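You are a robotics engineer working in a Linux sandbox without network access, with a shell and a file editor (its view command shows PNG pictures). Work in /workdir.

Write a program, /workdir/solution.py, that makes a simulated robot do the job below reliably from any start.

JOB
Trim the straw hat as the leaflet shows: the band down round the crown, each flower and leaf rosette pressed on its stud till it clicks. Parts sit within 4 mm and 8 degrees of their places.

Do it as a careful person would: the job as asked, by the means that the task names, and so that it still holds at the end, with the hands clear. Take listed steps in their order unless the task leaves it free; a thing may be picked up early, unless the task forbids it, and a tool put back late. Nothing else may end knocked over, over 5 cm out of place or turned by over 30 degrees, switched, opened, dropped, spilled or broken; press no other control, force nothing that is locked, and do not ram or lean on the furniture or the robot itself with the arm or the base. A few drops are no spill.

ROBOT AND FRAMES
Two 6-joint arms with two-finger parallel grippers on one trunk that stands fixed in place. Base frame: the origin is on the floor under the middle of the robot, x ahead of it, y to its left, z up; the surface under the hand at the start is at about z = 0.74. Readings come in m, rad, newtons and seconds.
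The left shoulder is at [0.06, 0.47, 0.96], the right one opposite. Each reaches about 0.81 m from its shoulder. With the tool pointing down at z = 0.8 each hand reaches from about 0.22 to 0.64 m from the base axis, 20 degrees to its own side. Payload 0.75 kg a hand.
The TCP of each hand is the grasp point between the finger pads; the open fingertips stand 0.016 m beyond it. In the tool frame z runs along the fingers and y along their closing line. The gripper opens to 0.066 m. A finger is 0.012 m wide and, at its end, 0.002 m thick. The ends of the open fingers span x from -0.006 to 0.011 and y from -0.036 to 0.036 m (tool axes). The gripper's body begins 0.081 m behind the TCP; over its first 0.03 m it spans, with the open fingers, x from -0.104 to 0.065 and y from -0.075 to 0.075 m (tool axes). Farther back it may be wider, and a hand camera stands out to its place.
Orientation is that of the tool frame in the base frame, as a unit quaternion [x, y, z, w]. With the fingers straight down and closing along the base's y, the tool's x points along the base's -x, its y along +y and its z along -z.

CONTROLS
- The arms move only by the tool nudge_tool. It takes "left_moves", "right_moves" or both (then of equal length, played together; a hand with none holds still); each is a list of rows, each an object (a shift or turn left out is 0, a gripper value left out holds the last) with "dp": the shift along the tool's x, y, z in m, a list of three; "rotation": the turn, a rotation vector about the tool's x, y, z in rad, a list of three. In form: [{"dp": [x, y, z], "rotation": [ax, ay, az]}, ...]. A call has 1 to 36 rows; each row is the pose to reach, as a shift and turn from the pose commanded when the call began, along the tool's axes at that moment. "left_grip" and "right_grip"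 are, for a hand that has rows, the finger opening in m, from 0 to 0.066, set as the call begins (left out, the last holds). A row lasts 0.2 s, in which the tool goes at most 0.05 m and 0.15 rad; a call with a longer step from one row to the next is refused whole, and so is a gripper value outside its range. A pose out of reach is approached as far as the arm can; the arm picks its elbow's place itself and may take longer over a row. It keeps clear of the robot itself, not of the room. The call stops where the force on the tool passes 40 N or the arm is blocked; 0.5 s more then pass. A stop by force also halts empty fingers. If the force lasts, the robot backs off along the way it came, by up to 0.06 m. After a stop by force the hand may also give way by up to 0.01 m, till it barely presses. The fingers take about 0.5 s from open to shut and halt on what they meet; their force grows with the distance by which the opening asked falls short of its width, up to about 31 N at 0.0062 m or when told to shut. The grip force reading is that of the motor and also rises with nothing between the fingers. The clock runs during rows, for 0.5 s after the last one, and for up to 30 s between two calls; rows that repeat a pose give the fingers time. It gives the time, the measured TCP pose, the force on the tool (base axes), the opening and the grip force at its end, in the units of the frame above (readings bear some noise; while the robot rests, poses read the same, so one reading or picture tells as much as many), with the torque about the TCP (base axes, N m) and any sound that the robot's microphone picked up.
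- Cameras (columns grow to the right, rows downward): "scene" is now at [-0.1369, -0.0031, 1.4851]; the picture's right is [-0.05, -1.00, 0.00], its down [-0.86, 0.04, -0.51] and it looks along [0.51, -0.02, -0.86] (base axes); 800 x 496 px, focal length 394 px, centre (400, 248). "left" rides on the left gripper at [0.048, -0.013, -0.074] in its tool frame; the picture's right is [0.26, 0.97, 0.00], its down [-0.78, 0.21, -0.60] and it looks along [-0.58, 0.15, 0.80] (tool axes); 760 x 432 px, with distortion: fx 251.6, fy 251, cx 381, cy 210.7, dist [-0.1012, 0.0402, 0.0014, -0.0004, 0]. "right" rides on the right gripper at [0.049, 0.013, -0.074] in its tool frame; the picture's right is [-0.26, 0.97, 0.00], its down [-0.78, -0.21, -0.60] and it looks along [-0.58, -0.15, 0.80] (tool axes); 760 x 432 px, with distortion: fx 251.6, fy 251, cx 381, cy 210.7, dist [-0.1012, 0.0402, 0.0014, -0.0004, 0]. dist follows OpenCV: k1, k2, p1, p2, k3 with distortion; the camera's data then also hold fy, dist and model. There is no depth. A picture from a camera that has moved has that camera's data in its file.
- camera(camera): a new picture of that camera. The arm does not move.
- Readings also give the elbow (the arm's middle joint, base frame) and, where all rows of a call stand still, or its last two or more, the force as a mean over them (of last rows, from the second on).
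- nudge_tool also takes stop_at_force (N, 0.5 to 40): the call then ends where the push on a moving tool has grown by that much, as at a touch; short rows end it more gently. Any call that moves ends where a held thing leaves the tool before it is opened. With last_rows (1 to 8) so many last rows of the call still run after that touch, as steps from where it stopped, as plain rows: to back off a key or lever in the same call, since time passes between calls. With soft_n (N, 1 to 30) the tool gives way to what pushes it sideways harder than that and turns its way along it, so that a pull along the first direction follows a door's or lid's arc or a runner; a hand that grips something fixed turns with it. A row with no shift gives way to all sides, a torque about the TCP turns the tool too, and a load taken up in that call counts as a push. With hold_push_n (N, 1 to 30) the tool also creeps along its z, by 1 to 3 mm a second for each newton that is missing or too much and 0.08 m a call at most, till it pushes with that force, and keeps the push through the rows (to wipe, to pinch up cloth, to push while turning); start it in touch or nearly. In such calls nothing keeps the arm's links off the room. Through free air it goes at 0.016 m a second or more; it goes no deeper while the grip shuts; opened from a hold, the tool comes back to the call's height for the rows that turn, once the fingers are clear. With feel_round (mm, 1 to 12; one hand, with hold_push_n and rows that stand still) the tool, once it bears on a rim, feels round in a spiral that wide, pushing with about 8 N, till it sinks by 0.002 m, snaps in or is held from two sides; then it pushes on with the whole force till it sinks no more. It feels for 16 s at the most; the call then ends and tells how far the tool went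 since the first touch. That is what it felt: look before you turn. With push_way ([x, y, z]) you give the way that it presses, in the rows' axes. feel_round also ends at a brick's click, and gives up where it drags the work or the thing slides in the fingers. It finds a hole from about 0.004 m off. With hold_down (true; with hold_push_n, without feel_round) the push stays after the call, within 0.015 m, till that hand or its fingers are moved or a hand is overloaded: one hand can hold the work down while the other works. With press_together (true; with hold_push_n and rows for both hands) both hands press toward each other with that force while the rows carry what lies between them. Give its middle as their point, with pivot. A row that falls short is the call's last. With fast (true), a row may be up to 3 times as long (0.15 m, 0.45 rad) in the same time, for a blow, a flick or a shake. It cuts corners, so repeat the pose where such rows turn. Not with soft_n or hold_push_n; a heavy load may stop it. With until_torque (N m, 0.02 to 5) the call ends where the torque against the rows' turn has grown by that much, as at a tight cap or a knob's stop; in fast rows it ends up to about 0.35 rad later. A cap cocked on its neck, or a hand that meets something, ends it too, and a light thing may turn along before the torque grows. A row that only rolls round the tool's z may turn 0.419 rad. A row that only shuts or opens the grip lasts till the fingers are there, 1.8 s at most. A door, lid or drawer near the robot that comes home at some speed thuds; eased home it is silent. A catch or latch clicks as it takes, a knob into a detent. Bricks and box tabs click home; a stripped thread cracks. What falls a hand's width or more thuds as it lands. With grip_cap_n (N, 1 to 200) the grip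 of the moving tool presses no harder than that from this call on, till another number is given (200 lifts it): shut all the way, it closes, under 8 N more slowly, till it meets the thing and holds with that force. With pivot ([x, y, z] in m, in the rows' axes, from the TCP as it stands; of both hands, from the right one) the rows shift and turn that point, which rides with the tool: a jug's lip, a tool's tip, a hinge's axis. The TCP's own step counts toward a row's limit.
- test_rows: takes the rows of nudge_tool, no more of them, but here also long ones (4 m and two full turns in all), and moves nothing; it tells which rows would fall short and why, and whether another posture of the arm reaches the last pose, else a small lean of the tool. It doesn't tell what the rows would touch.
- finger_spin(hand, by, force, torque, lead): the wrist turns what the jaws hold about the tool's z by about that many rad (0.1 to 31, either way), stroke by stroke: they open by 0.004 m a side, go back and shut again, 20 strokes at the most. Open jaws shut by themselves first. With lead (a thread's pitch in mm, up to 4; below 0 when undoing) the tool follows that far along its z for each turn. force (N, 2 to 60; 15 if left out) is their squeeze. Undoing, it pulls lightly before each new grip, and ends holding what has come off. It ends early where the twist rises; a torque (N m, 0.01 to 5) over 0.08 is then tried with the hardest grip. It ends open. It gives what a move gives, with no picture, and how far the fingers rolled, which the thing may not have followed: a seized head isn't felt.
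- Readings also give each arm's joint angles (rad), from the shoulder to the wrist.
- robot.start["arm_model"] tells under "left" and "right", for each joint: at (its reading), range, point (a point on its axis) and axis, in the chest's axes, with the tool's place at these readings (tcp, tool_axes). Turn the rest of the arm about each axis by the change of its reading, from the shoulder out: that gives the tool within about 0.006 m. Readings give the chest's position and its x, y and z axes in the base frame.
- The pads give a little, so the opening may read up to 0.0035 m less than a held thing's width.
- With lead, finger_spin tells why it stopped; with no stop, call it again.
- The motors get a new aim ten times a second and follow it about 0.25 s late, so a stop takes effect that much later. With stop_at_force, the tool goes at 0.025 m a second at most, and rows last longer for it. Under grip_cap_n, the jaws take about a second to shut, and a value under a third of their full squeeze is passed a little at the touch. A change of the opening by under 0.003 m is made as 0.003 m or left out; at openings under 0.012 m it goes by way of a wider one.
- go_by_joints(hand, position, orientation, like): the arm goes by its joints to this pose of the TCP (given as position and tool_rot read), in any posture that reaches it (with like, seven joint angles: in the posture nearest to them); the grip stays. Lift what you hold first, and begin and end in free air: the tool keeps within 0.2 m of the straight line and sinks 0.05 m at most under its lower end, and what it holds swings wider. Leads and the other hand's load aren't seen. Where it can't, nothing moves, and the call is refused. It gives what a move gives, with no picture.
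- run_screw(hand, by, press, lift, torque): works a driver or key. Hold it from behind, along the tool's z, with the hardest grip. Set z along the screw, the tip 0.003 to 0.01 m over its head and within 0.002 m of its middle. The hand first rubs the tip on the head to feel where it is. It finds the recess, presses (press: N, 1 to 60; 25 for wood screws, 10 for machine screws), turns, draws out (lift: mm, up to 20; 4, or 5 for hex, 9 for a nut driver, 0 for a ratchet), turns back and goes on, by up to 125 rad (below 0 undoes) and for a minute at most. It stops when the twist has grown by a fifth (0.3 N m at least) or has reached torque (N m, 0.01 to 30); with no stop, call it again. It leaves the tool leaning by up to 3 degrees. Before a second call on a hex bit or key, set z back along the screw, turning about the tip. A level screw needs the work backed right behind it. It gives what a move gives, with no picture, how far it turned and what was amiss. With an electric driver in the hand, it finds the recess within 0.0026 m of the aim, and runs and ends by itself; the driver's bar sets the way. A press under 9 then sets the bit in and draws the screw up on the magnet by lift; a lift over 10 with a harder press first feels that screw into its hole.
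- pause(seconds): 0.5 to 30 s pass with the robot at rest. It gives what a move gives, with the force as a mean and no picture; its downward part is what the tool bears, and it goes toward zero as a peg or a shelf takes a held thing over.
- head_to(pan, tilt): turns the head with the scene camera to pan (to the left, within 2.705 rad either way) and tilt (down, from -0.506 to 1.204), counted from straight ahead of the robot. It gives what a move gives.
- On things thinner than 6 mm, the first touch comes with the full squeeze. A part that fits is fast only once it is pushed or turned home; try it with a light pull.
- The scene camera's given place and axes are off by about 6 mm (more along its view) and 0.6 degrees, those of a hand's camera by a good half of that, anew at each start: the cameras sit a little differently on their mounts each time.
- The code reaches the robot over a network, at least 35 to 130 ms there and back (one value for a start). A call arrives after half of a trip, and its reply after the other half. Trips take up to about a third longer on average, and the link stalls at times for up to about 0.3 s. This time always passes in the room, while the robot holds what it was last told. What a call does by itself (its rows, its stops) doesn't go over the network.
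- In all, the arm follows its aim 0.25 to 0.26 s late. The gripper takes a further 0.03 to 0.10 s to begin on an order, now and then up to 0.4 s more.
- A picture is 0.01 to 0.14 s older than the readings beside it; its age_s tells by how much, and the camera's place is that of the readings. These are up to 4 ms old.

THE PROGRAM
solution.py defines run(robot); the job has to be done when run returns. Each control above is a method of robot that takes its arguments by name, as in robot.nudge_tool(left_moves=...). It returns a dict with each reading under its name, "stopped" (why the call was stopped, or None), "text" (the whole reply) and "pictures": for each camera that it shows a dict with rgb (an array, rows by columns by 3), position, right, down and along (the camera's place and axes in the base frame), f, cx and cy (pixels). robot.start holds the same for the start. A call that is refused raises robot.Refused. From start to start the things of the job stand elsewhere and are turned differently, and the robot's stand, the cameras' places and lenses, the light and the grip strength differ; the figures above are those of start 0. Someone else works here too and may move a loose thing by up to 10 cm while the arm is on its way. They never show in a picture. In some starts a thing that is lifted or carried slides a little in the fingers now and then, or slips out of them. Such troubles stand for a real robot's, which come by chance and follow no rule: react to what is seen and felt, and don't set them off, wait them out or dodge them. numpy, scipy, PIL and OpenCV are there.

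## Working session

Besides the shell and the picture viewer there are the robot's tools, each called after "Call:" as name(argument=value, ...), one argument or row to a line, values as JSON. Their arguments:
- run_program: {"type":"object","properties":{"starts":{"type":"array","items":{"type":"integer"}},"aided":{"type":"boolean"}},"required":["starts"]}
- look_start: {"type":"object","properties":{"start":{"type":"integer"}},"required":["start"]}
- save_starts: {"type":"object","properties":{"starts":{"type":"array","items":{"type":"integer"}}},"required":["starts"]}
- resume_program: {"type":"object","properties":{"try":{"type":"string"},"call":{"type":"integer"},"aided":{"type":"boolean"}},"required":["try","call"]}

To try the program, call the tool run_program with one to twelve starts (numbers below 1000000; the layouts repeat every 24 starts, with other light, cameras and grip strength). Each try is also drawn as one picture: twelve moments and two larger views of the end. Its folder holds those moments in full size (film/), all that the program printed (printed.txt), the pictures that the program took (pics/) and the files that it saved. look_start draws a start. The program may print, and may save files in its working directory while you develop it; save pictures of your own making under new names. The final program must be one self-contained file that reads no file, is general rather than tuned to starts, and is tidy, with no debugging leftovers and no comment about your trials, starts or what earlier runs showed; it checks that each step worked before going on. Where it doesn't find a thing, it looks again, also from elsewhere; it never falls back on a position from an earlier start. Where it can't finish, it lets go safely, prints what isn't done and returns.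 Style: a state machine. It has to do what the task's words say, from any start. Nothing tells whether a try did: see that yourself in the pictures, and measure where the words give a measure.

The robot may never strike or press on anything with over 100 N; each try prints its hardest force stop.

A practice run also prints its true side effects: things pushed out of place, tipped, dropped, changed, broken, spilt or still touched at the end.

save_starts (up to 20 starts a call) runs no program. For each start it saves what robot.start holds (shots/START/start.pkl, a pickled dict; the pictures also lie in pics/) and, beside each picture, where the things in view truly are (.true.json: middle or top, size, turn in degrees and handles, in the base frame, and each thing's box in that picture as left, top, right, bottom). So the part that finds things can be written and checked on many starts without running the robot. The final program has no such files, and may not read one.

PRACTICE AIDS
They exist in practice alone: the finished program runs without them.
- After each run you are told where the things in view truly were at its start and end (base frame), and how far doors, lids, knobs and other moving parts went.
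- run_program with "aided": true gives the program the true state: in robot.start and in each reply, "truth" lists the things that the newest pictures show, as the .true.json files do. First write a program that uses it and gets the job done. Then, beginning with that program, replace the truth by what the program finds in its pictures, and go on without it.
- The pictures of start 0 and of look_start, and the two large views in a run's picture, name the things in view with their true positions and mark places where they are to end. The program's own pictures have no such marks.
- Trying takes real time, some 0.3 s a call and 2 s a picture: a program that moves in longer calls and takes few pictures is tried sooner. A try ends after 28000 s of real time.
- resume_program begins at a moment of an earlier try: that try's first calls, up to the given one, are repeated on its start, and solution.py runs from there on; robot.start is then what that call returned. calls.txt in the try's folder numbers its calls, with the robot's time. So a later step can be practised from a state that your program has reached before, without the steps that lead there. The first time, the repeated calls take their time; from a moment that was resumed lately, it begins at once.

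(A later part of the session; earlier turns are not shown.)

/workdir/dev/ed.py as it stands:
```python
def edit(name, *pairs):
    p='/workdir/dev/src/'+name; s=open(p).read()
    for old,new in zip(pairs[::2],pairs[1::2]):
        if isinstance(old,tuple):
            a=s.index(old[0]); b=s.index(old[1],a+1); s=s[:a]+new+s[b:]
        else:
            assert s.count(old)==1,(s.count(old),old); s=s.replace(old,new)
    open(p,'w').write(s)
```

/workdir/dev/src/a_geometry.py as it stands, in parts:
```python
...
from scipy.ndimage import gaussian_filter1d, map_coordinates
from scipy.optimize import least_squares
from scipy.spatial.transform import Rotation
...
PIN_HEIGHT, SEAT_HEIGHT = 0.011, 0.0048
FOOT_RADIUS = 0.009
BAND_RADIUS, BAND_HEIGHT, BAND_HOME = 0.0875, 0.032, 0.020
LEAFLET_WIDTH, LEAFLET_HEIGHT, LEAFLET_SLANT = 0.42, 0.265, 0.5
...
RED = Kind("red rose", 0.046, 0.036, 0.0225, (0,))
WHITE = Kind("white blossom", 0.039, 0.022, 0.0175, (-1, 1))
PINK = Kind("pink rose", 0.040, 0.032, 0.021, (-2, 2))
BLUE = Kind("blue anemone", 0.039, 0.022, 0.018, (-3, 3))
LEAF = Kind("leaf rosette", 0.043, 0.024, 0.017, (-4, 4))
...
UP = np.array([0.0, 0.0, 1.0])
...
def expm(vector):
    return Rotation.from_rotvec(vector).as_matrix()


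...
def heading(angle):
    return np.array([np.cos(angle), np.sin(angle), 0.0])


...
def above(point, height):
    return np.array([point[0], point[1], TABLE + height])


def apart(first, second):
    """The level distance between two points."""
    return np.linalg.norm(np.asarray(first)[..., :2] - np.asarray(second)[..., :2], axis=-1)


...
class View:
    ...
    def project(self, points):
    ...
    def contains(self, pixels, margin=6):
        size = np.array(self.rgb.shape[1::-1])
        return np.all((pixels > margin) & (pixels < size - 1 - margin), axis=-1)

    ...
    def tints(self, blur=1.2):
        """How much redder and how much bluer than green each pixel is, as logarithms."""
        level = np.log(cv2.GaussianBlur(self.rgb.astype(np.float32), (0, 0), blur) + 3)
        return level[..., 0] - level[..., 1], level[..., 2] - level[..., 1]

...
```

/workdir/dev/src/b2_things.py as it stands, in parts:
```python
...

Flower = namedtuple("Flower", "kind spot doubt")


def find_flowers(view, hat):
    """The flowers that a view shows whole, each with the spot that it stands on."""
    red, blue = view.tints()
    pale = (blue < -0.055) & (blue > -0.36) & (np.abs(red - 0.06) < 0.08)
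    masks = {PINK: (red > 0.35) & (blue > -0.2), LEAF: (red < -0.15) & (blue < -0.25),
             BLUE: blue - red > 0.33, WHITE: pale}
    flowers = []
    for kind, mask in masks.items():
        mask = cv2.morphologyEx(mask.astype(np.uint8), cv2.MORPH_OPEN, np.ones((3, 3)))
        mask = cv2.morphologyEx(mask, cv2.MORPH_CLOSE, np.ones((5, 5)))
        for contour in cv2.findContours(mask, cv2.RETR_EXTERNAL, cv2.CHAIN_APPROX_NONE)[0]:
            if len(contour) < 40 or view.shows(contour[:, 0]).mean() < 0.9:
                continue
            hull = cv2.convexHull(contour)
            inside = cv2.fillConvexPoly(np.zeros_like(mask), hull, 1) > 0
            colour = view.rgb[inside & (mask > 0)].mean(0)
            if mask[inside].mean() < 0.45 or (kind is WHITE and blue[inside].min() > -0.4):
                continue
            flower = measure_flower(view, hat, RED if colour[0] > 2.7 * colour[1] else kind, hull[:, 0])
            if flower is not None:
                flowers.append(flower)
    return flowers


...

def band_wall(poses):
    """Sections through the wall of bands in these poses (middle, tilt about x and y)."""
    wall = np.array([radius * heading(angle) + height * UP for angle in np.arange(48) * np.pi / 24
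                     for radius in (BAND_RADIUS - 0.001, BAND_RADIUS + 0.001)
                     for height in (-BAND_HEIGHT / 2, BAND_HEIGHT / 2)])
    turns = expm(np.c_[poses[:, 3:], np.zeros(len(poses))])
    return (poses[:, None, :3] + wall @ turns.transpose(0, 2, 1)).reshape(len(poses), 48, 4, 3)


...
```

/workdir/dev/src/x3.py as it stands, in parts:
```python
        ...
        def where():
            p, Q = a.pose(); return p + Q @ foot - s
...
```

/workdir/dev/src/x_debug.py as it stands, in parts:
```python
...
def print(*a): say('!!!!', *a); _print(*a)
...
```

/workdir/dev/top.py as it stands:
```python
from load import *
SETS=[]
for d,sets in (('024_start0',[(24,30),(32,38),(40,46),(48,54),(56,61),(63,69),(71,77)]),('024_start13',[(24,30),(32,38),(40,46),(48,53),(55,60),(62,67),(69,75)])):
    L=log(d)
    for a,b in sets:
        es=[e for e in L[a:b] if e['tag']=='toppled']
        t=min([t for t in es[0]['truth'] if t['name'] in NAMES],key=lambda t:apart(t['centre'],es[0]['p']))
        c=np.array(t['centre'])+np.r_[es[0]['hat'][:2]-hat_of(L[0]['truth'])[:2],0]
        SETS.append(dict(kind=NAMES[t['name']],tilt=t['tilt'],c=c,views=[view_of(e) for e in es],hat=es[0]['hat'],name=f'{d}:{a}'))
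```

View /tmp/a.png

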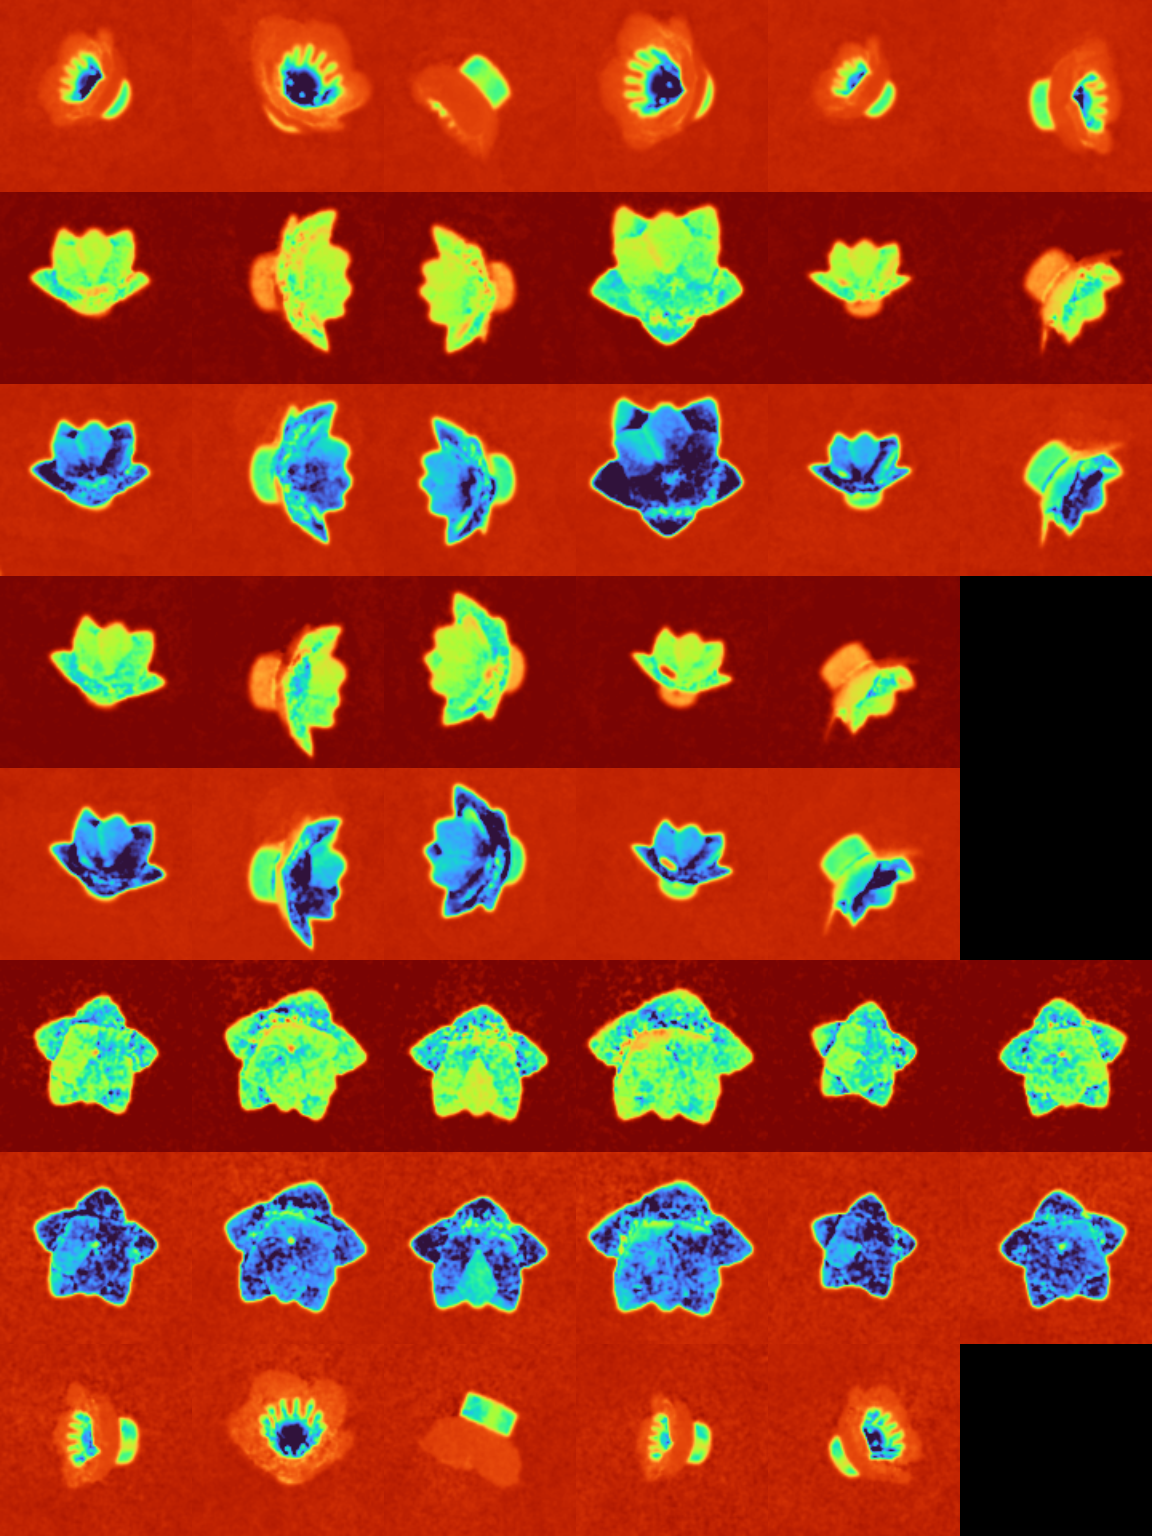

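```bash
cd /workdir/dev; python - <<'E'
import sys; sys.path.insert(0,'/workdir/dev')
from ed import edit
edit('b2_things.py',
('def find_flowers(','        for contour in'),
'''def petal_masks(view):
    """For each kind of flower but the red rose, which the pink one stands for, the pixels of its colour."""
    red, blue = view.tints()
    pale = (blue < -0.055) & (blue > -0.36) & (np.abs(red - 0.06) < 0.08)
    masks = {PINK: (red > 0.35) & (blue > -0.2), LEAF: (red < -0.15) & (blue < -0.25),
             BLUE: blue - red > 0.33, WHITE: pale}
    return {kind: cv2.morphologyEx(cv2.morphologyEx(mask.astype(np.uint8), cv2.MORPH_OPEN, np.ones((3, 3))),
                                   cv2.MORPH_CLOSE, np.ones((5, 5))) for kind, mask in masks.items()}


def find_flowers(view, hat):
    """The flowers that a view shows whole, each with the spot that it stands on."""
    flowers, blue = [], view.tints()[1]
    for kind, mask in petal_masks(view).items():
''',
'''def band_wall(''','''def flower_rings(kind):
    """Points round the foot (two rings) and the head of an upright flower, counted from its widest part."""
    profile = [(FOOT_RADIUS, 0.0), (FOOT_RADIUS, 0.008), (0.36 * kind.width, 0.0115),
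               (0.47 * kind.width, WIDEST), (0.25 * kind.width, kind.height)]
    return np.array([[radius * heading(angle) + (height - WIDEST) * UP for angle in np.arange(16) * np.pi / 8]
                     for radius, height in profile])


def tilted(tilt, toward):
    """The turn that tips an upright thing over toward a direction."""
    return expm(tilt * heading(toward + np.pi / 2))


def flower_evidence(view, kind, middle):
    """For a window round a point: its corner, and how much each pixel speaks for a head and for a foot."""
    pixel = view.project(middle)
    half = 0.045 * view.focal[0] / ((middle - view.place) @ view.axes[:, 2])
    (left, top), (right, bottom) = np.maximum(pixel - half, 0).astype(int), (pixel + half).astype(int)
    window = np.s_[top:bottom, left:right]
    red, blue = (tint[window] for tint in view.tints(0.8))
    foot = (red > -0.28) & (red < -0.1) & (blue < -0.3)
    head = petal_masks(view)[PINK if kind is RED else kind][window].copy()
    for contour in cv2.findContours(head, cv2.RETR_EXTERNAL, cv2.CHAIN_APPROX_SIMPLE)[0]:
        cv2.fillPoly(head, [cv2.convexHull(contour) if kind is WHITE else contour], 1)
    foot = cv2.morphologyEx(foot.astype(np.uint8), cv2.MORPH_OPEN, np.ones((3, 3))) > 0
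    weight = ~view.picture["fingers"][window] / half ** 2
    return ((left, top), weight * np.where(foot, -0.5, 2.0 * head - 1.0),
            weight * np.where(foot, 2.5, np.where(head > 0, -0.3, -1.0)))


def fit_flower(views, kind, spot):
    """The ways in which a flower may rest near a spot, the likeliest first."""
    rings = flower_rings(kind)
    views = [view for view in views if view.contains(view.project(spot + WIDEST * UP), 10)]
    evidence = [flower_evidence(view, kind, spot + WIDEST * UP) for view in views]

    def lie(values, tilt):
        turn = tilted(tilt, values[2])
        return spot + np.r_[0.02 * values[:2], -(rings @ turn[2]).min()], turn

    def misfit(values, tilt):
        middle, turn = lie(values, tilt)
        total = 0.0
        for view, (corner, head, foot) in zip(views, evidence):
            pixels = np.round(16 * (view.project(middle + rings @ turn.T) - corner)).astype(np.int32)
            parts = [(pixels[:2], 2), (pixels[1:], 1)]
            canvas = np.zeros(head.shape, np.uint8)
            for part, label in parts[::1 if (view.place - middle) @ turn[:, 2] > -0.012 else -1]:
                cv2.fillConvexPoly(canvas, cv2.convexHull(part.reshape(-1, 2)), label, shift=4)
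            total += head[canvas == 1].sum() + foot[canvas == 2].sum()
        return -total / max(len(views), 1)

    lies = []
    for tilt, toward in [(0.0, 0.0), (np.pi, 0.0)] + [(SIDE_TILT, n * np.pi / 3) for n in range(6)]:
        start = np.array([0.0, 0.0, toward])
        fit = minimize(misfit, start, args=(tilt,), method="Nelder-Mead",
                       options={"initial_simplex": start + 0.3 * np.eye(4, 3), "xatol": 0.02, "fatol": 1.0})
        lies.append(Lie(-fit.fun, lie(fit.x, tilt)[0], tilt, fit.x[2]))
    return sorted(lies, key=lambda lie: -lie.score)


def band_wall(''',
'''Flower = namedtuple("Flower", "kind spot doubt")
''','''Flower = namedtuple("Flower", "kind spot doubt")
Lie = namedtuple("Lie", "score middle tilt toward")   # middle: that of the flower's widest part
''')
edit('a_geometry.py','import least_squares','import least_squares, minimize',
'FOOT_RADIUS = 0.009\n','FOOT_RADIUS, WIDEST, SIDE_TILT = 0.009, 0.020, 1.08\n')
E
cat > m.py <<'E'
from top import *
def short(lies):
    b=lies[0]; o=[l for l in lies if l.tilt!=b.tilt][0]
    return f"{np.degrees(b.tilt):3.0f}/{np.degrees(b.toward)%360:3.0f} {b.score:.2f}-{o.score:.2f}"
for S in SETS:
    t=time.time()
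    fl=[f for v in S['views'] for f in find_flowers(v,S['hat']) if apart(f.spot,S['c'])<0.03]
    spot=fl[0].spot if fl else above(S['c'],0)
    lies=fit_flower(S['views'],S['kind'],spot); b=lies[0]
    c=b.middle+tilted(b.tilt,b.toward)[:,2]*(S['kind'].height/2-WIDEST)
    print(S['kind'].name[:4],S['tilt'],f"found {sum(f.kind is S['kind'] for f in fl)}/{len(fl)}/{len(S['views'])}",short(lies),((c-S['c'])*1000).round(0),'%.1fs'%(time.time()-t),' | '.join(short(fit_flower([v],S['kind'],spot)) for v in S['views'][:4]))
E
python m.py
```

```text
pink 64 found 6/6/6  62/215 0.41-0.29 [-5.  0.  0.] 0.3s  62/213 0.40-0.32 |  62/219 0.41-0.37 |  62/217 0.41-0.21 |  62/207 0.42-0.36
whit 63 found 5/5/6  62/221 0.38-0.20 [-5. -1.  0.] 0.3s  62/218 0.40-0.24 |  62/220 0.40-0.35 |  62/222 0.35-0.03 |  62/217 0.40-0.29
red  0 found 6/6/6   0/357 0.61-0.55 [-3.  1.  0.] 0.3s   0/  5 0.65-0.61 |   0/356 0.62-0.62 |  62/116 0.61-0.60 |  62/187 0.59-0.58
leaf 60 found 5/5/6  62/196 0.32-0.11 [-4. -2. -0.] 0.3s  62/197 0.33-0.24 |  62/186 0.35-0.04 |  62/202 0.36-0.10 |   0/ 12 0.40-0.39
leaf 61 found 4/4/5  62/193 0.29-0.05 [-3.  3.  2.] 0.2s  62/193 0.32-0.23 |  62/185 0.29--0.03 |  62/199 0.39-0.20 |  62/195 0.31-0.14
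blue 180 found 6/6/6 180/350 0.45-0.09 [4. 1. 0.] 0.3s 180/359 0.44-0.18 | 180/347 0.48-0.17 | 180/354 0.43-0.15 | 180/359 0.39-0.12
pink 64 found 6/6/6  62/ 67 0.34-0.20 [4. 1. 0.] 0.3s  62/ 62 0.33-0.17 |  62/ 65 0.46-0.21 |  62/ 68 0.42-0.36 |  62/ 62 0.09-0.03
blue 63 found 5/5/6  62/147 0.31-0.14 [-1.  1. -0.] 0.3s  62/148 0.34-0.25 |  62/147 0.20--0.04 |  62/144 0.37-0.22 |  62/146 0.39-0.37
pink 69 found 6/6/6  62/181 0.40-0.28 [-1. -0.  0.] 0.3s  62/181 0.40-0.33 |  62/182 0.42-0.27 |  62/178 0.40-0.26 |  62/178 0.46-0.46
leaf 0 found 6/6/6   0/  2 0.43-0.34 [-2. -2.  0.] 0.3s   0/ 13 0.45-0.43 |  62/274 0.44-0.44 |   0/  7 0.42-0.42 |   0/  8 0.40-0.39
red  58 found 5/5/5  62/199 0.51-0.43 [-2. -0.  1.] 0.3s  62/178 0.56-0.54 |  62/198 0.53-0.41 |  62/200 0.53-0.44 |  62/207 0.52-0.44
whit 64 found 4/4/5  62/285 0.36-0.18 [-1.  0.  0.] 0.3s  62/283 0.35-0.15 |  62/282 0.43-0.41 |  62/283 0.29-0.02 |  62/286 0.34-0.10
blue 64 found 3/3/5  62/100 0.33-0.12 [ 2. -0.  0.] 0.3s  62/102 0.34-0.15 |  62/101 0.30--0.03 |  62/ 97 0.38-0.36 |  62/103 0.36-0.23
pink 63 found 6/6/6  62/143 0.41-0.30 [1. 0. 0.] 0.3s  62/140 0.40-0.34 |  62/141 0.42-0.23 |  62/144 0.42-0.36 |  62/150 0.46-0.43
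```

```bash
cd /workdir; ls; ls dev dev/src; wc -l dev/src/*.py; cat dev/mk.sh; ls runs | tail -30; df -h . | tail -1
```

```text
__pycache__
dev
pics
runs
shots
solution.py
start0
dev:
e1.py
e2.py
e3.py
e4.py
ed.py
finger_fit.py
geo.py
geo2.py
geofit.py
hatfit.py
kinid.py
kinid2.py
lagfit.py
lib0.py
lib1.py
load.py
m.py
mk.sh
mont.py
show.py
solution_022.py
src
src_old
t_band.py
t_foot.py
top.py

dev/src:
a_geometry.py
b1_vision.py
b2_things.py
c_arm.py
d_plan.py
f_job.py
x1.py
x2.py
x3.py
x4.py
x5.py
x6.py
x7.py
x8.py
x9.py
x_common.py
x_debug.py
   173 dev/src/a_geometry.py
   382 dev/src/b1_vision.py
   248 dev/src/b2_things.py
   406 dev/src/c_arm.py
   216 dev/src/d_plan.py
   527 dev/src/f_job.py
    26 dev/src/x1.py
    26 dev/src/x2.py
    45 dev/src/x3.py
    50 dev/src/x4.py
    16 dev/src/x5.py
    31 dev/src/x6.py
    10 dev/src/x7.py
    23 dev/src/x8.py
    47 dev/src/x9.py
    62 dev/src/x_common.py
    85 dev/src/x_debug.py
  2373 total
#!/bin/bash
cd /workdir/dev/src; cat [a-f]*.py $(for x in "$@"; do echo $x.py; done) > /workdir/solution.py; python -m py_compile /workdir/solution.py; wc -l /workdir/solution.py
013_start8
014_start8
015_start9
016_start0
017_start10
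017_start11
017_start12
017_start13
017_start2
017_start20
017_start21
017_start9
018_start0
019_start0
020_start0
021_start0
021_start12
021_start2
021_start20
021_start21
021_start9
022_start0
022_start11
022_start12
022_start2
022_start21
022_start9
023_start21
024_start0
024_start13
/dev/vda        252G  4.0G   78G   5% /
```

```bash
cd /workdir; cat dev/src/f_job.py
```

```text
# ---------------------------------------------------------------- the job

Move = namedtuple("Move", "merit arm flower lean stud")   # no stud: onto the crown, to be taken anew


class Job:
    """The state machine. Each state is a method that returns the next one."""

    def __init__(self, robot):
        self.robot = robot
        self.arms = [Arm(robot, "left"), Arm(robot, "right")]
        self.table = Table()
        self.band, self.band_on = None, False
        self.seated, self.tries = set(), Counter()
        self.arm = self.move = None
        self.origin = None   # the pose in which the held thing was taken up
        self.foot = None     # the underside of the held flower, in the tool frame
        self.calibrated = False
        self.hat_sure = True   # nothing has turned the hat since its direction was taken

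    def run(self):
        state = self.prepare
        while state is not None:
            try:
                state = state()
            except (Trouble, self.robot.Refused) as trouble:
                print(f"{state.__name__}: {trouble}")
                state = self.recover if state != self.finish and self.may_try("trouble", 60) else None
        self.report()

    def may_try(self, what, limit):
        self.tries[what] += 1
        return self.tries[what] <= limit

    def use(self, arm):
        """Gives the table to one arm; the other waits at the side."""
        self.other(arm).park()
        self.arm = arm
        return arm

    def other(self, arm):
        return self.arms[1 - self.arms.index(arm)]

    def open_studs(self):
        return [stud for stud in KIND_ON if stud not in self.seated]

    # ---- looking

    def look_from(self, arm, place, axes):
        self.use(arm).travel(place, axes, grip=WIDE_OPEN)
        arm.grip(WIDE_OPEN, 1)
        return arm.look()

    def overview(self, arm):
        """Pictures of an arm's side of the table; each new survey takes them from elsewhere."""
        aside = (0.28, 0.2, 0.36)[self.tries["survey"] % 3]
        poses = [(above([x, arm.side * (aside + y)], 0.2), tool_axes(-arm.side * 0.26, lean))
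                 for x, y, lean in ((0.22, 0.1, -0.15), (0.25, -0.1, -0.15), (0.36, 0.08, 0.05),
                                    (0.42, -0.08, 0.15), (0.5, 0.03, 0.4))]
        return [self.look_from(arm, *pose) for pose in poses if arm.posture(*pose) is not None]

    def pictures(self, arm, stances, count=None):
        return [self.look_from(arm, stance.place, stance.axes) for stance in list(stances)[:count]]

    def hat_pictures(self, count):
        return [view for arm in (self.arm, self.other(self.arm))
                for view in self.pictures(arm, self.table.hat_views(arm), count)]

    def read_direction(self, views, expected=None):
        """Takes the hat's direction from views of it, and from a look behind the crown if need be."""
        table = self.table
        direction = hat_direction(views, table.hat[:2], table.flowers, expected)
        for arm in (self.arm, self.other(self.arm)):
            if direction is None:
                views = views + self.pictures(arm, table.far_views(arm))
                direction = hat_direction(views, table.hat[:2], table.flowers, expected)
        require(direction is not None, "the hat's studs were not found")
        table.hat[2] = direction

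    def read_hat(self, count):
        """Looks the hat over with both hands, and takes in its pose and the flowers round it."""
        table = self.table
        views = self.hat_pictures(count)
        middle = locate_hat(views, table.hat)
        require(middle is not None, "the hat was not found")
        table.flowers = [flower for flower in table.flowers
                         if min(apart(flower.spot, middle), apart(flower.spot, table.hat)) > BRIM_RADIUS]
        self.hat_sure &= apart(middle, table.hat) < 0.02
        table.hat[:2] = middle
        for view in views:
            table.note(view)
        self.read_direction(views, table.hat[2] if self.hat_sure else None)
        self.hat_sure = True
        return views

    def take_stock(self, views):
        table = self.table
        table.leaflet, table.flowers = find_leaflet(views, table.hat), []
        for view in views:
            table.note(view)
        if not self.band_on:
            self.note_band(views)

    def note_band(self, views):
        band = self.band = find_band(views, self.table.hat)
        self.band_on = (band is not None and apart(band, self.table.hat) < 0.006
                        and band[2] - TABLE < BAND_HOME + 0.0035 and np.linalg.norm(band[3:]) < 0.06)

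    def follow_hat(self, views):
        """Makes sure that the hat is still about where it was."""
        middle = locate_hat(views, self.table.hat)
        if middle is not None:
            moved = apart(middle, self.table.hat) > 0.012
            self.hat_sure &= not moved
            self.table.hat[:2] = middle
            require(not moved, "the hat has moved")

    # ---- taking and letting go

    def take_up(self, place, axes, opening):
        arm = self.arm
        require(arm.move(place + 0.03 * UP, axes, grip=opening, step=0.008) and arm.move(place, axes, step=0.006),
                "the fingers met something on the way down")
        arm.settle(place, axes)
        arm.grip(0.0, 6)
        self.origin = arm.pose()

    def let_go(self):
        arm = self.arm
        arm.relax()
        arm.grip(arm.gap + 0.012, 3)
        self.origin = self.foot = None
        arm.move(arm.pose()[0] + 0.06 * UP, step=0.01)

    def check_hold(self, view):
        """Makes sure that the flower is still held, and measures where its foot is. Tells if that shows."""
        arm = self.arm
        if arm.gap < 0.01:
            self.origin = None
            raise Trouble(f"the {self.move.flower.kind.name} slipped out")
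        known = arm.locate(foot_in_hand(self.move.lean) if self.foot is None else self.foot)
        foot = find_foot(view, known, 0.008)
        if foot is not None:
            sight = unit(known - view.place)
            along = sight * ((foot - known) @ sight)
            if self.foot is not None and np.linalg.norm(foot - known - along) < 0.001:
                foot = foot - along
            place, axes = arm.pose()
            self.foot = axes.T @ (foot - place)
        return foot is not None

    # ---- states: getting to know the table

    def prepare(self):
        for arm in self.arms:
            self.use(arm).find_mount()
        return self.calibrate_arms

    def calibrate_arms(self):
        table, sightings, close = self.table, [], []
        wide = [view for arm in self.arms for view in self.overview(arm)]
        middle = spot_hat(wide)
        require(middle is not None, "the hat was not found")
        table.hat = np.r_[middle, 0.0]
        for arm in self.arms[::-1]:
            for number, stance in zip(range(6), table.hat_views(arm)):
                close.append(self.look_from(arm, stance.place, stance.axes))
                seen = sighting(close[-1], table.hat, (0.03, 0.1) if number < 2 else (0.008, 0.03))
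                sightings += [seen] * (seen is not None)
                calibrate(self.arms, sightings, table.hat)

        def placed(views):
            return [view.picture["arm"].view(view.picture) for view in views]

        self.take_stock(placed(wide + close))
        self.read_direction(placed(close))
        sightings = [sighting(view, table.hat, (0.005, 0.02), list(KIND_ON)) for view in placed(close)]
        agreeing = calibrate(self.arms, [seen for seen in sightings if seen is not None], table.hat)
        require(len(agreeing) >= len(close) - 2, "the pictures of the hat disagree")
        self.take_stock(placed(wide + close))
        self.calibrated = True
        return self.choose

    def survey(self):
        self.tries["survey"] += 1
        views = [view for arm in self.arms for view in self.overview(arm)]
        with suppress(Trouble):
            self.follow_hat(views)
        self.take_stock(views + self.read_hat(3 + self.tries["survey"] % 3))
        return self.choose

    # ---- states: deciding

    def choose(self):
        if not self.band_on:
            if not self.may_try("band", 14):
                return self.finish
            if self.band is None:
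                return self.survey
            highest = self.band[2] - TABLE + BAND_RADIUS * np.linalg.norm(self.band[3:])
            round_crown = apart(self.band, self.table.hat) < 0.012 and highest < CROWN_HEIGHT + 0.012
            if round_crown and (highest < CROWN_HEIGHT or self.tries["band"] % 3):
                return self.push_band
            return self.fetch_band
        studs = [stud for stud in self.open_studs() if self.tries[KIND_ON[stud]] < 12]
        if not studs:
            return self.inspect
        awkward = any(max(merit_of(self.table.stud_stance(arm, stud, lean))
                          for arm in self.arms for lean in STUD_LEANS) < -1.0 for stud in studs)
        if awkward and self.may_try("turn", 20):
            return self.turn_hat
        kind = KIND_ON[studs[0]]
        self.tries[kind] += 1
        self.move = self.best_move(kind, [stud for stud in studs if stud in kind.studs])
        return self.survey if self.move is None else self.fetch_flower

    def best_move(self, kind, studs):
        """Which arm takes which loose flower of a kind where; None if there is none to take."""
        table, moves = self.table, []
        loose = [flower for flower in table.flowers if flower.kind is kind
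                 and all(apart(flower.spot, stud_point(table.hat, stud)) > 0.02 for stud in self.seated)]
        seats = {(arm, lean, stud): merit_of(table.stud_stance(arm, stud, lean)) - 2 * abs(lean - STUD_LEANS[0])
                 for arm in self.arms for lean in STUD_LEANS for stud in studs}
        for flower in loose:
            on_crown = flower.spot[2] > TABLE + CROWN_HEIGHT / 2
            for arm in self.arms:
                for lean in LEANS:
                    merit = merit_of(table.flower_stance(arm, kind, flower.spot, lean))
                    if merit > -np.inf:
                        merit += 2 * (apart(flower.spot, table.hat) < BRIM_RADIUS) + 5 * on_crown
                        moves += [Move(merit + seats.get((arm, lean, stud), -np.inf), arm, flower, lean, stud)
                                  for stud in studs]
                        if not on_crown and self.crown_stance(arm, kind, lean) is not None:
                            detour = 1.2 + abs(lean - STUD_LEANS[0])
                            moves.append(Move(merit + max(seats.values()) - detour, arm, flower, lean, None))
        return max((move for move in moves if move.merit > -np.inf), key=lambda move: move.merit, default=None)

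    def crown_stance(self, arm, kind, lean, point=None):
        """The pose for setting a flower down on the crown, where either hand can take it."""
        middle = above(self.table.hat, CROWN_HEIGHT)
        spots = [middle + 0.04 * heading(np.pi - arm.side * angle) for angle in (0.0, 0.8)]
        stances = (self.table.flower_stance(arm, kind, spot, lean, point) for spot in spots)
        return next((stance for stance in stances if stance is not None), None)

    # ---- states: the band

    def band_over_crown(self):
        return np.r_[above(self.table.hat, CROWN_HEIGHT + 0.05), 0.0, 0.0]

    def fetch_band(self):
        table = self.table
        merit, number, self.band_lean = max(
            (merit_of(*(table.band_stance(arm, band, lean) for band in (self.band, self.band_over_crown()))) - lean,
             number, lean) for number, arm in enumerate(self.arms) for lean in (0.0, 0.3, 0.5))
        if merit < -2.0 and self.may_try("turn for the band", 2) or merit == -np.inf:
            return self.turn_hat
        arm = self.use(self.arms[number])
        for _ in range(3):
            stance = table.band_stance(arm, self.band, self.band_lean)
            require(stance is not None, "there is no room to take the band")
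            view = self.look_from(arm, stance.place + 0.07 * UP, stance.axes)
            table.note(view)
            before = self.band
            self.band = fit_band([view], table.hat, before, [0.012, 0.012, 0.003, 0.03, 0.03])[1]
            require(self.band is not None, "the band is not where it was")
            if apart(before, self.band) < 0.008:
                break
        wall = band_point(self.band, bearing(-arm.side * stance.axes[:, 1]), BAND_GRIP)
        self.take_up(wall - stance.axes @ FINGERTIP, stance.axes, 0.03)
        arm.move(above(self.origin[0], 0.145), stance.axes, step=0.012)
        self.held_band([arm.look()])
        return self.lower_band

    def held_band(self, views):
        """Makes sure that the band is still held, and gives its pose."""
        arm = self.arm
        middle = arm.locate(FINGERTIP + [0.0, arm.side * BAND_RADIUS, 0.0]) - BAND_GRIP * UP
        band = fit_band(views, self.table.hat, np.r_[middle, 0, 0], [0.008, 0.008, 0.006, 0.06, 0.06])[1]
        if band is None:
            self.origin = None
            raise Trouble("the band is not in the fingers")
        return band

    def lower_band(self):
        """Centres the band over the crown, with the other hand looking on, and lets it slide down."""
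        arm, helper, table = self.arm, self.other(self.arm), self.table
        stance = table.band_stance(arm, self.band_over_crown(), self.band_lean)
        require(stance is not None, "the crown is out of reach")
        arm.travel(stance.place, stance.axes)
        lookout = best_stance(helper, np.zeros(3), above(table.hat + [0.0, helper.side * 0.24, 0.0], 0.15),
                              fan(-helper.side * np.pi / 2, 0.5), 0.5, WIDE_OPEN, table.clearance())
        if lookout is not None:
            helper.travel(lookout.place, lookout.axes)

        def measure():
            views = [arm.look()] + ([] if lookout is None else [helper.look()])
            self.follow_hat(views)
            return self.held_band(views)

        def centred(band, offset, tilt):
            return apart(band, table.hat) < offset and np.linalg.norm(band[3:]) < tilt

        for _ in range(6):
            band = measure()
            place, axes = arm.pose()
            level = expm(-np.r_[band[3:], 0.0])
            place, axes = above(table.hat, CROWN_HEIGHT + 0.028) + level @ (place - band[:3]), level @ axes
            if not centred(band, 0.0025, 0.04) or band[2] - TABLE > CROWN_HEIGHT + 0.035:
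                arm.move(place, axes, step=0.006)
                arm.settle(place, axes)
                continue
            drop = (place + axes @ FINGERTIP)[2] - TABLE - CROWN_HEIGHT - 0.003 - 0.005 * np.sin(self.band_lean)
            arm.move(place - (drop - 0.002) * UP, axes, step=0.004)
            arm.settle(place - drop * UP, axes)
            if centred(measure(), 0.005, 0.07):
                arm.grip(0.012, 5)
                self.origin = None
                arm.rise()
                return self.check_band
            arm.move(place, axes, step=0.006)
        raise Trouble("the band does not go over the crown")

    def check_band(self):
        views = self.hat_pictures(2)
        self.follow_hat(views)
        self.note_band(views)
        return self.choose

    def push_band(self):
        stance = best_of(self.table.rim_stance(arm, self.band) for arm in self.arms)
        require(stance is not None, "the band's rim is out of reach")
        arm, rim = self.use(stance.arm), stance.place + stance.axes @ FINGERTIP
        arm.travel(stance.place + 0.03 * UP, stance.axes, grip=0.0)
        arm.move(stance.place + 0.01 * UP, stance.axes, step=0.005)
        arm.touch_down(FINGERTIP, rim, min(rim[2] - TABLE - BRIM_HEIGHT - BAND_HEIGHT, 0.03))
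        arm.press(FINGERTIP, 8)
        arm.relax()
        arm.move(stance.place - 0.03 * stance.axes[:, 2], stance.axes, step=0.01)
        return self.check_band

    # ---- states: turning the hat

    def turn_hat(self):
        table = self.table
        stroke = table.best_stroke(self.arms, self.open_studs())
        if stroke is None:
            self.tries["turn"] += 100
            return self.choose
        arm, stud, path = stroke
        hover = table.pin_stance(arm, table.hat, stud, 0.03)
        self.use(arm).travel(above(hover.place, TRAVEL_HEIGHT), hover.axes, grip=0.024)
        self.follow_hat([arm.look()])
        arm.move(hover.place, hover.axes)
        pin = stud_point(table.hat, stud)
        seen = find_stud(arm.look(), pin, 0.012)
        require(seen is not None, "the stud to pull on is not there")
        grasp = table.pin_stance(arm, table.hat + np.r_[(seen - pin)[:2], 0.0], stud, 0.0065)
        require(grasp is not None and arm.move(grasp.place + 0.003 * UP, grasp.axes, step=0.004),
                "the stud to pull on is out of reach")
        arm.settle(grasp.place, grasp.axes, 0.001)
        arm.grip(0.0, 8)
        if arm.gap > 0.002:
            stances = [table.pin_stance(arm, hat, stud, 0.0085) for hat in path]
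            arm.follow([(stance.place, stance.axes) for stance in stances if stance is not None])
            table.hat = towed(table.hat, stud, (arm.locate(FINGERTIP) - seen) * [1, 1, 0])[-1]
        arm.grip(0.024)
        self.read_hat(2)
        return self.choose

    # ---- states: a flower

    def fetch_flower(self):
        table, (_, arm, flower, lean, _) = self.table, self.move
        kind, opening = flower.kind, flower.kind.width + 0.018
        self.use(arm)
        for _ in range(3):
            stance = table.flower_stance(arm, kind, flower.spot, lean)
            require(stance is not None, f"there is no room to take the {kind.name}")
            arm.travel(stance.place + 0.048 * UP, stance.axes, grip=opening)
            table.forget(flower.spot)
            near = [seen for seen in table.note(arm.look()) if seen.kind is kind and apart(seen.spot, flower.spot) < 0.03]
            if not near:
                return self.choose
            shift, flower = near[0].spot - flower.spot, near[0]
            if np.linalg.norm(shift) < 0.01:
                break
        self.take_up(stance.place + shift, stance.axes, opening)
        if arm.gap < 0.7 * kind.width:
            self.let_go()
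            raise Trouble(f"the {kind.name} was not well in the fingers")
        table.forget(flower.spot)
        arm.move(self.origin[0] + 0.06 * UP, stance.axes, step=0.012)
        if self.check_hold(arm.look()):
            return self.set_down if self.move.stud is None else self.seat_flower
        self.foot = foot_in_hand(lean)
        return self.set_down

    def set_down(self):
        """Stands the flower on the crown, from where either hand can take it anew."""
        arm, table, kind = self.arm, self.table, self.move.flower.kind
        stance = self.crown_stance(arm, kind, self.move.lean, self.foot)
        require(stance is not None, "the crown is out of reach")
        arm.travel(stance.place + 0.04 * UP, stance.axes)
        view = arm.look()
        self.check_hold(view)
        self.follow_hat([view])
        arm.move(stance.place + 0.012 * UP, stance.axes, step=0.008)
        arm.touch_down(self.foot, above(arm.locate(self.foot), CROWN_HEIGHT + 0.002), 0.006)
        table.flowers.append(Flower(kind, above(arm.locate(self.foot), CROWN_HEIGHT), 1.0))
        self.let_go()
        return self.choose

    def seat_flower(self):
        arm, table, index = self.arm, self.table, self.move.stud
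        stance = table.stud_stance(arm, index, self.move.lean, self.foot)
        if stance is None:
            return self.set_down
        axes = stance.axes
        arm.travel(above(stance.place, TRAVEL_HEIGHT), axes)
        view = arm.look()
        self.check_hold(view)
        self.follow_hat([view])
        clicks = arm.clicks
        for aside in ((0, 0), (0, 0), (0.0015, 0), (-0.0015, 0), (0, 0.0015), (0, -0.0015)):
            stud = stud_point(table.hat, index)
            if arm.adrift:
                arm.travel(above(stud, 0.04) - axes @ self.foot, axes)
            for height in (0.026, 0.036):
                arm.move(above(stud, height + 0.005) - axes @ self.foot, axes, step=0.015)
                arm.move(above(stud, height) - axes @ self.foot, axes, step=0.002)
                view = arm.look()
                held, seen = self.check_hold(view), find_stud(view, stud, 0.008)
                if held and seen is not None:
                    break
            if not held:
                break
            require(seen is not None, "the stud is not where it was")
            table.hat[:2] += (seen - stud)[:2]
            arm.touch_down(self.foot, above(seen + axes @ np.r_[aside, 0.0], PIN_HEIGHT), 0.009)
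            if arm.clicks > clicks or arm.locate(self.foot)[2] - TABLE < PIN_HEIGHT - 0.0025:
                if arm.clicks == clicks:
                    arm.press(self.foot, 30)
                self.let_go()
                table.flowers.append(Flower(self.move.flower.kind, stud_point(table.hat, index, BRIM_HEIGHT), 1.0))
                if arm.clicks == clicks:
                    return self.press_top
                self.seated.add(index)
                return self.choose
        return self.set_down

    def press_top(self):
        """Presses a flower that stands on its stud home from above, with the fingers shut."""
        table, index = self.table, self.move.stud
        stance = best_of(table.top_stance(arm, index, lean) for arm in (self.arm, self.other(self.arm))
                         for lean in (0.0, 0.3))
        require(stance is not None, "the flower on the stud is out of reach")
        arm = self.use(stance.arm)
        arm.travel(stance.place + 0.05 * UP, stance.axes, grip=WIDE_OPEN)
        table.forget(stud_point(table.hat, index))
        table.note(arm.look())
        flower = table.flower_on(index)
        require(flower is not None and apart(flower.spot, stud_point(table.hat, index)) < 0.005,
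                "the flower does not stand on its stud")
        clicks = arm.clicks
        arm.grip(0.0)
        arm.move(stance.place + 0.012 * UP, stance.axes, step=0.008)
        arm.touch_down(FINGERTIP, stance.place + stance.axes @ FINGERTIP, 0.016)
        if arm.clicks == clicks:
            arm.press(FINGERTIP, 40)
        arm.relax()
        arm.move(stance.place + 0.04 * UP, stance.axes, step=0.01)
        require(arm.clicks > clicks, f"the {flower.kind.name} did not click")
        self.seated.add(index)
        return self.choose

    # ---- states: ending

    def inspect(self):
        """Looks the hat over; a stud that shows bare is taken up again."""
        views = self.read_hat(4)
        bare = {index for index in self.seated if self.table.flower_on(index) is None
                and any(stud_near(view, self.table.hat, stud_point(self.table.hat, index), 0.005) is not None
                        for view in views)}
        self.seated -= bare
        return self.survey if bare and self.may_try("inspection", 3) else self.finish

    def put_back(self):
        """Sets what is held down where it was taken from."""
        arm, (place, axes) = self.arm, self.origin
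        if self.band_on:
            self.check_hold(arm.look())
        else:
            self.held_band([arm.look()])
        self.origin = None
        arm.travel(place + 0.03 * UP, axes)
        arm.move(place + 0.001 * UP, axes, step=0.004)
        self.let_go()
        return self.recover

    def recover(self):
        if self.origin is not None and self.may_try(("put back", self.tries["survey"]), 1):
            return self.put_back
        for arm in self.arms:
            if arm.gap < 0.06:
                arm.relax()
                arm.grip(arm.gap + 0.012)
        self.origin = self.foot = None
        if not self.may_try(("recovery", self.band_on + len(self.seated)), 8):
            return self.finish
        if self.calibrated:
            return self.survey
        self.tries["survey"] += 1
        return self.prepare if self.may_try("calibration", 4) else self.finish

    def finish(self):
        for arm in self.arms:
            arm.park()

    def report(self):
        missing = ["the band"] * (not self.band_on) + [f"the {KIND_ON[stud].name} on stud {stud}" for stud in self.open_studs()]
        print("Not done: " + ", ".join(missing) if missing else "The hat is trimmed.")


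def run(robot):
    Job(robot).run()
```

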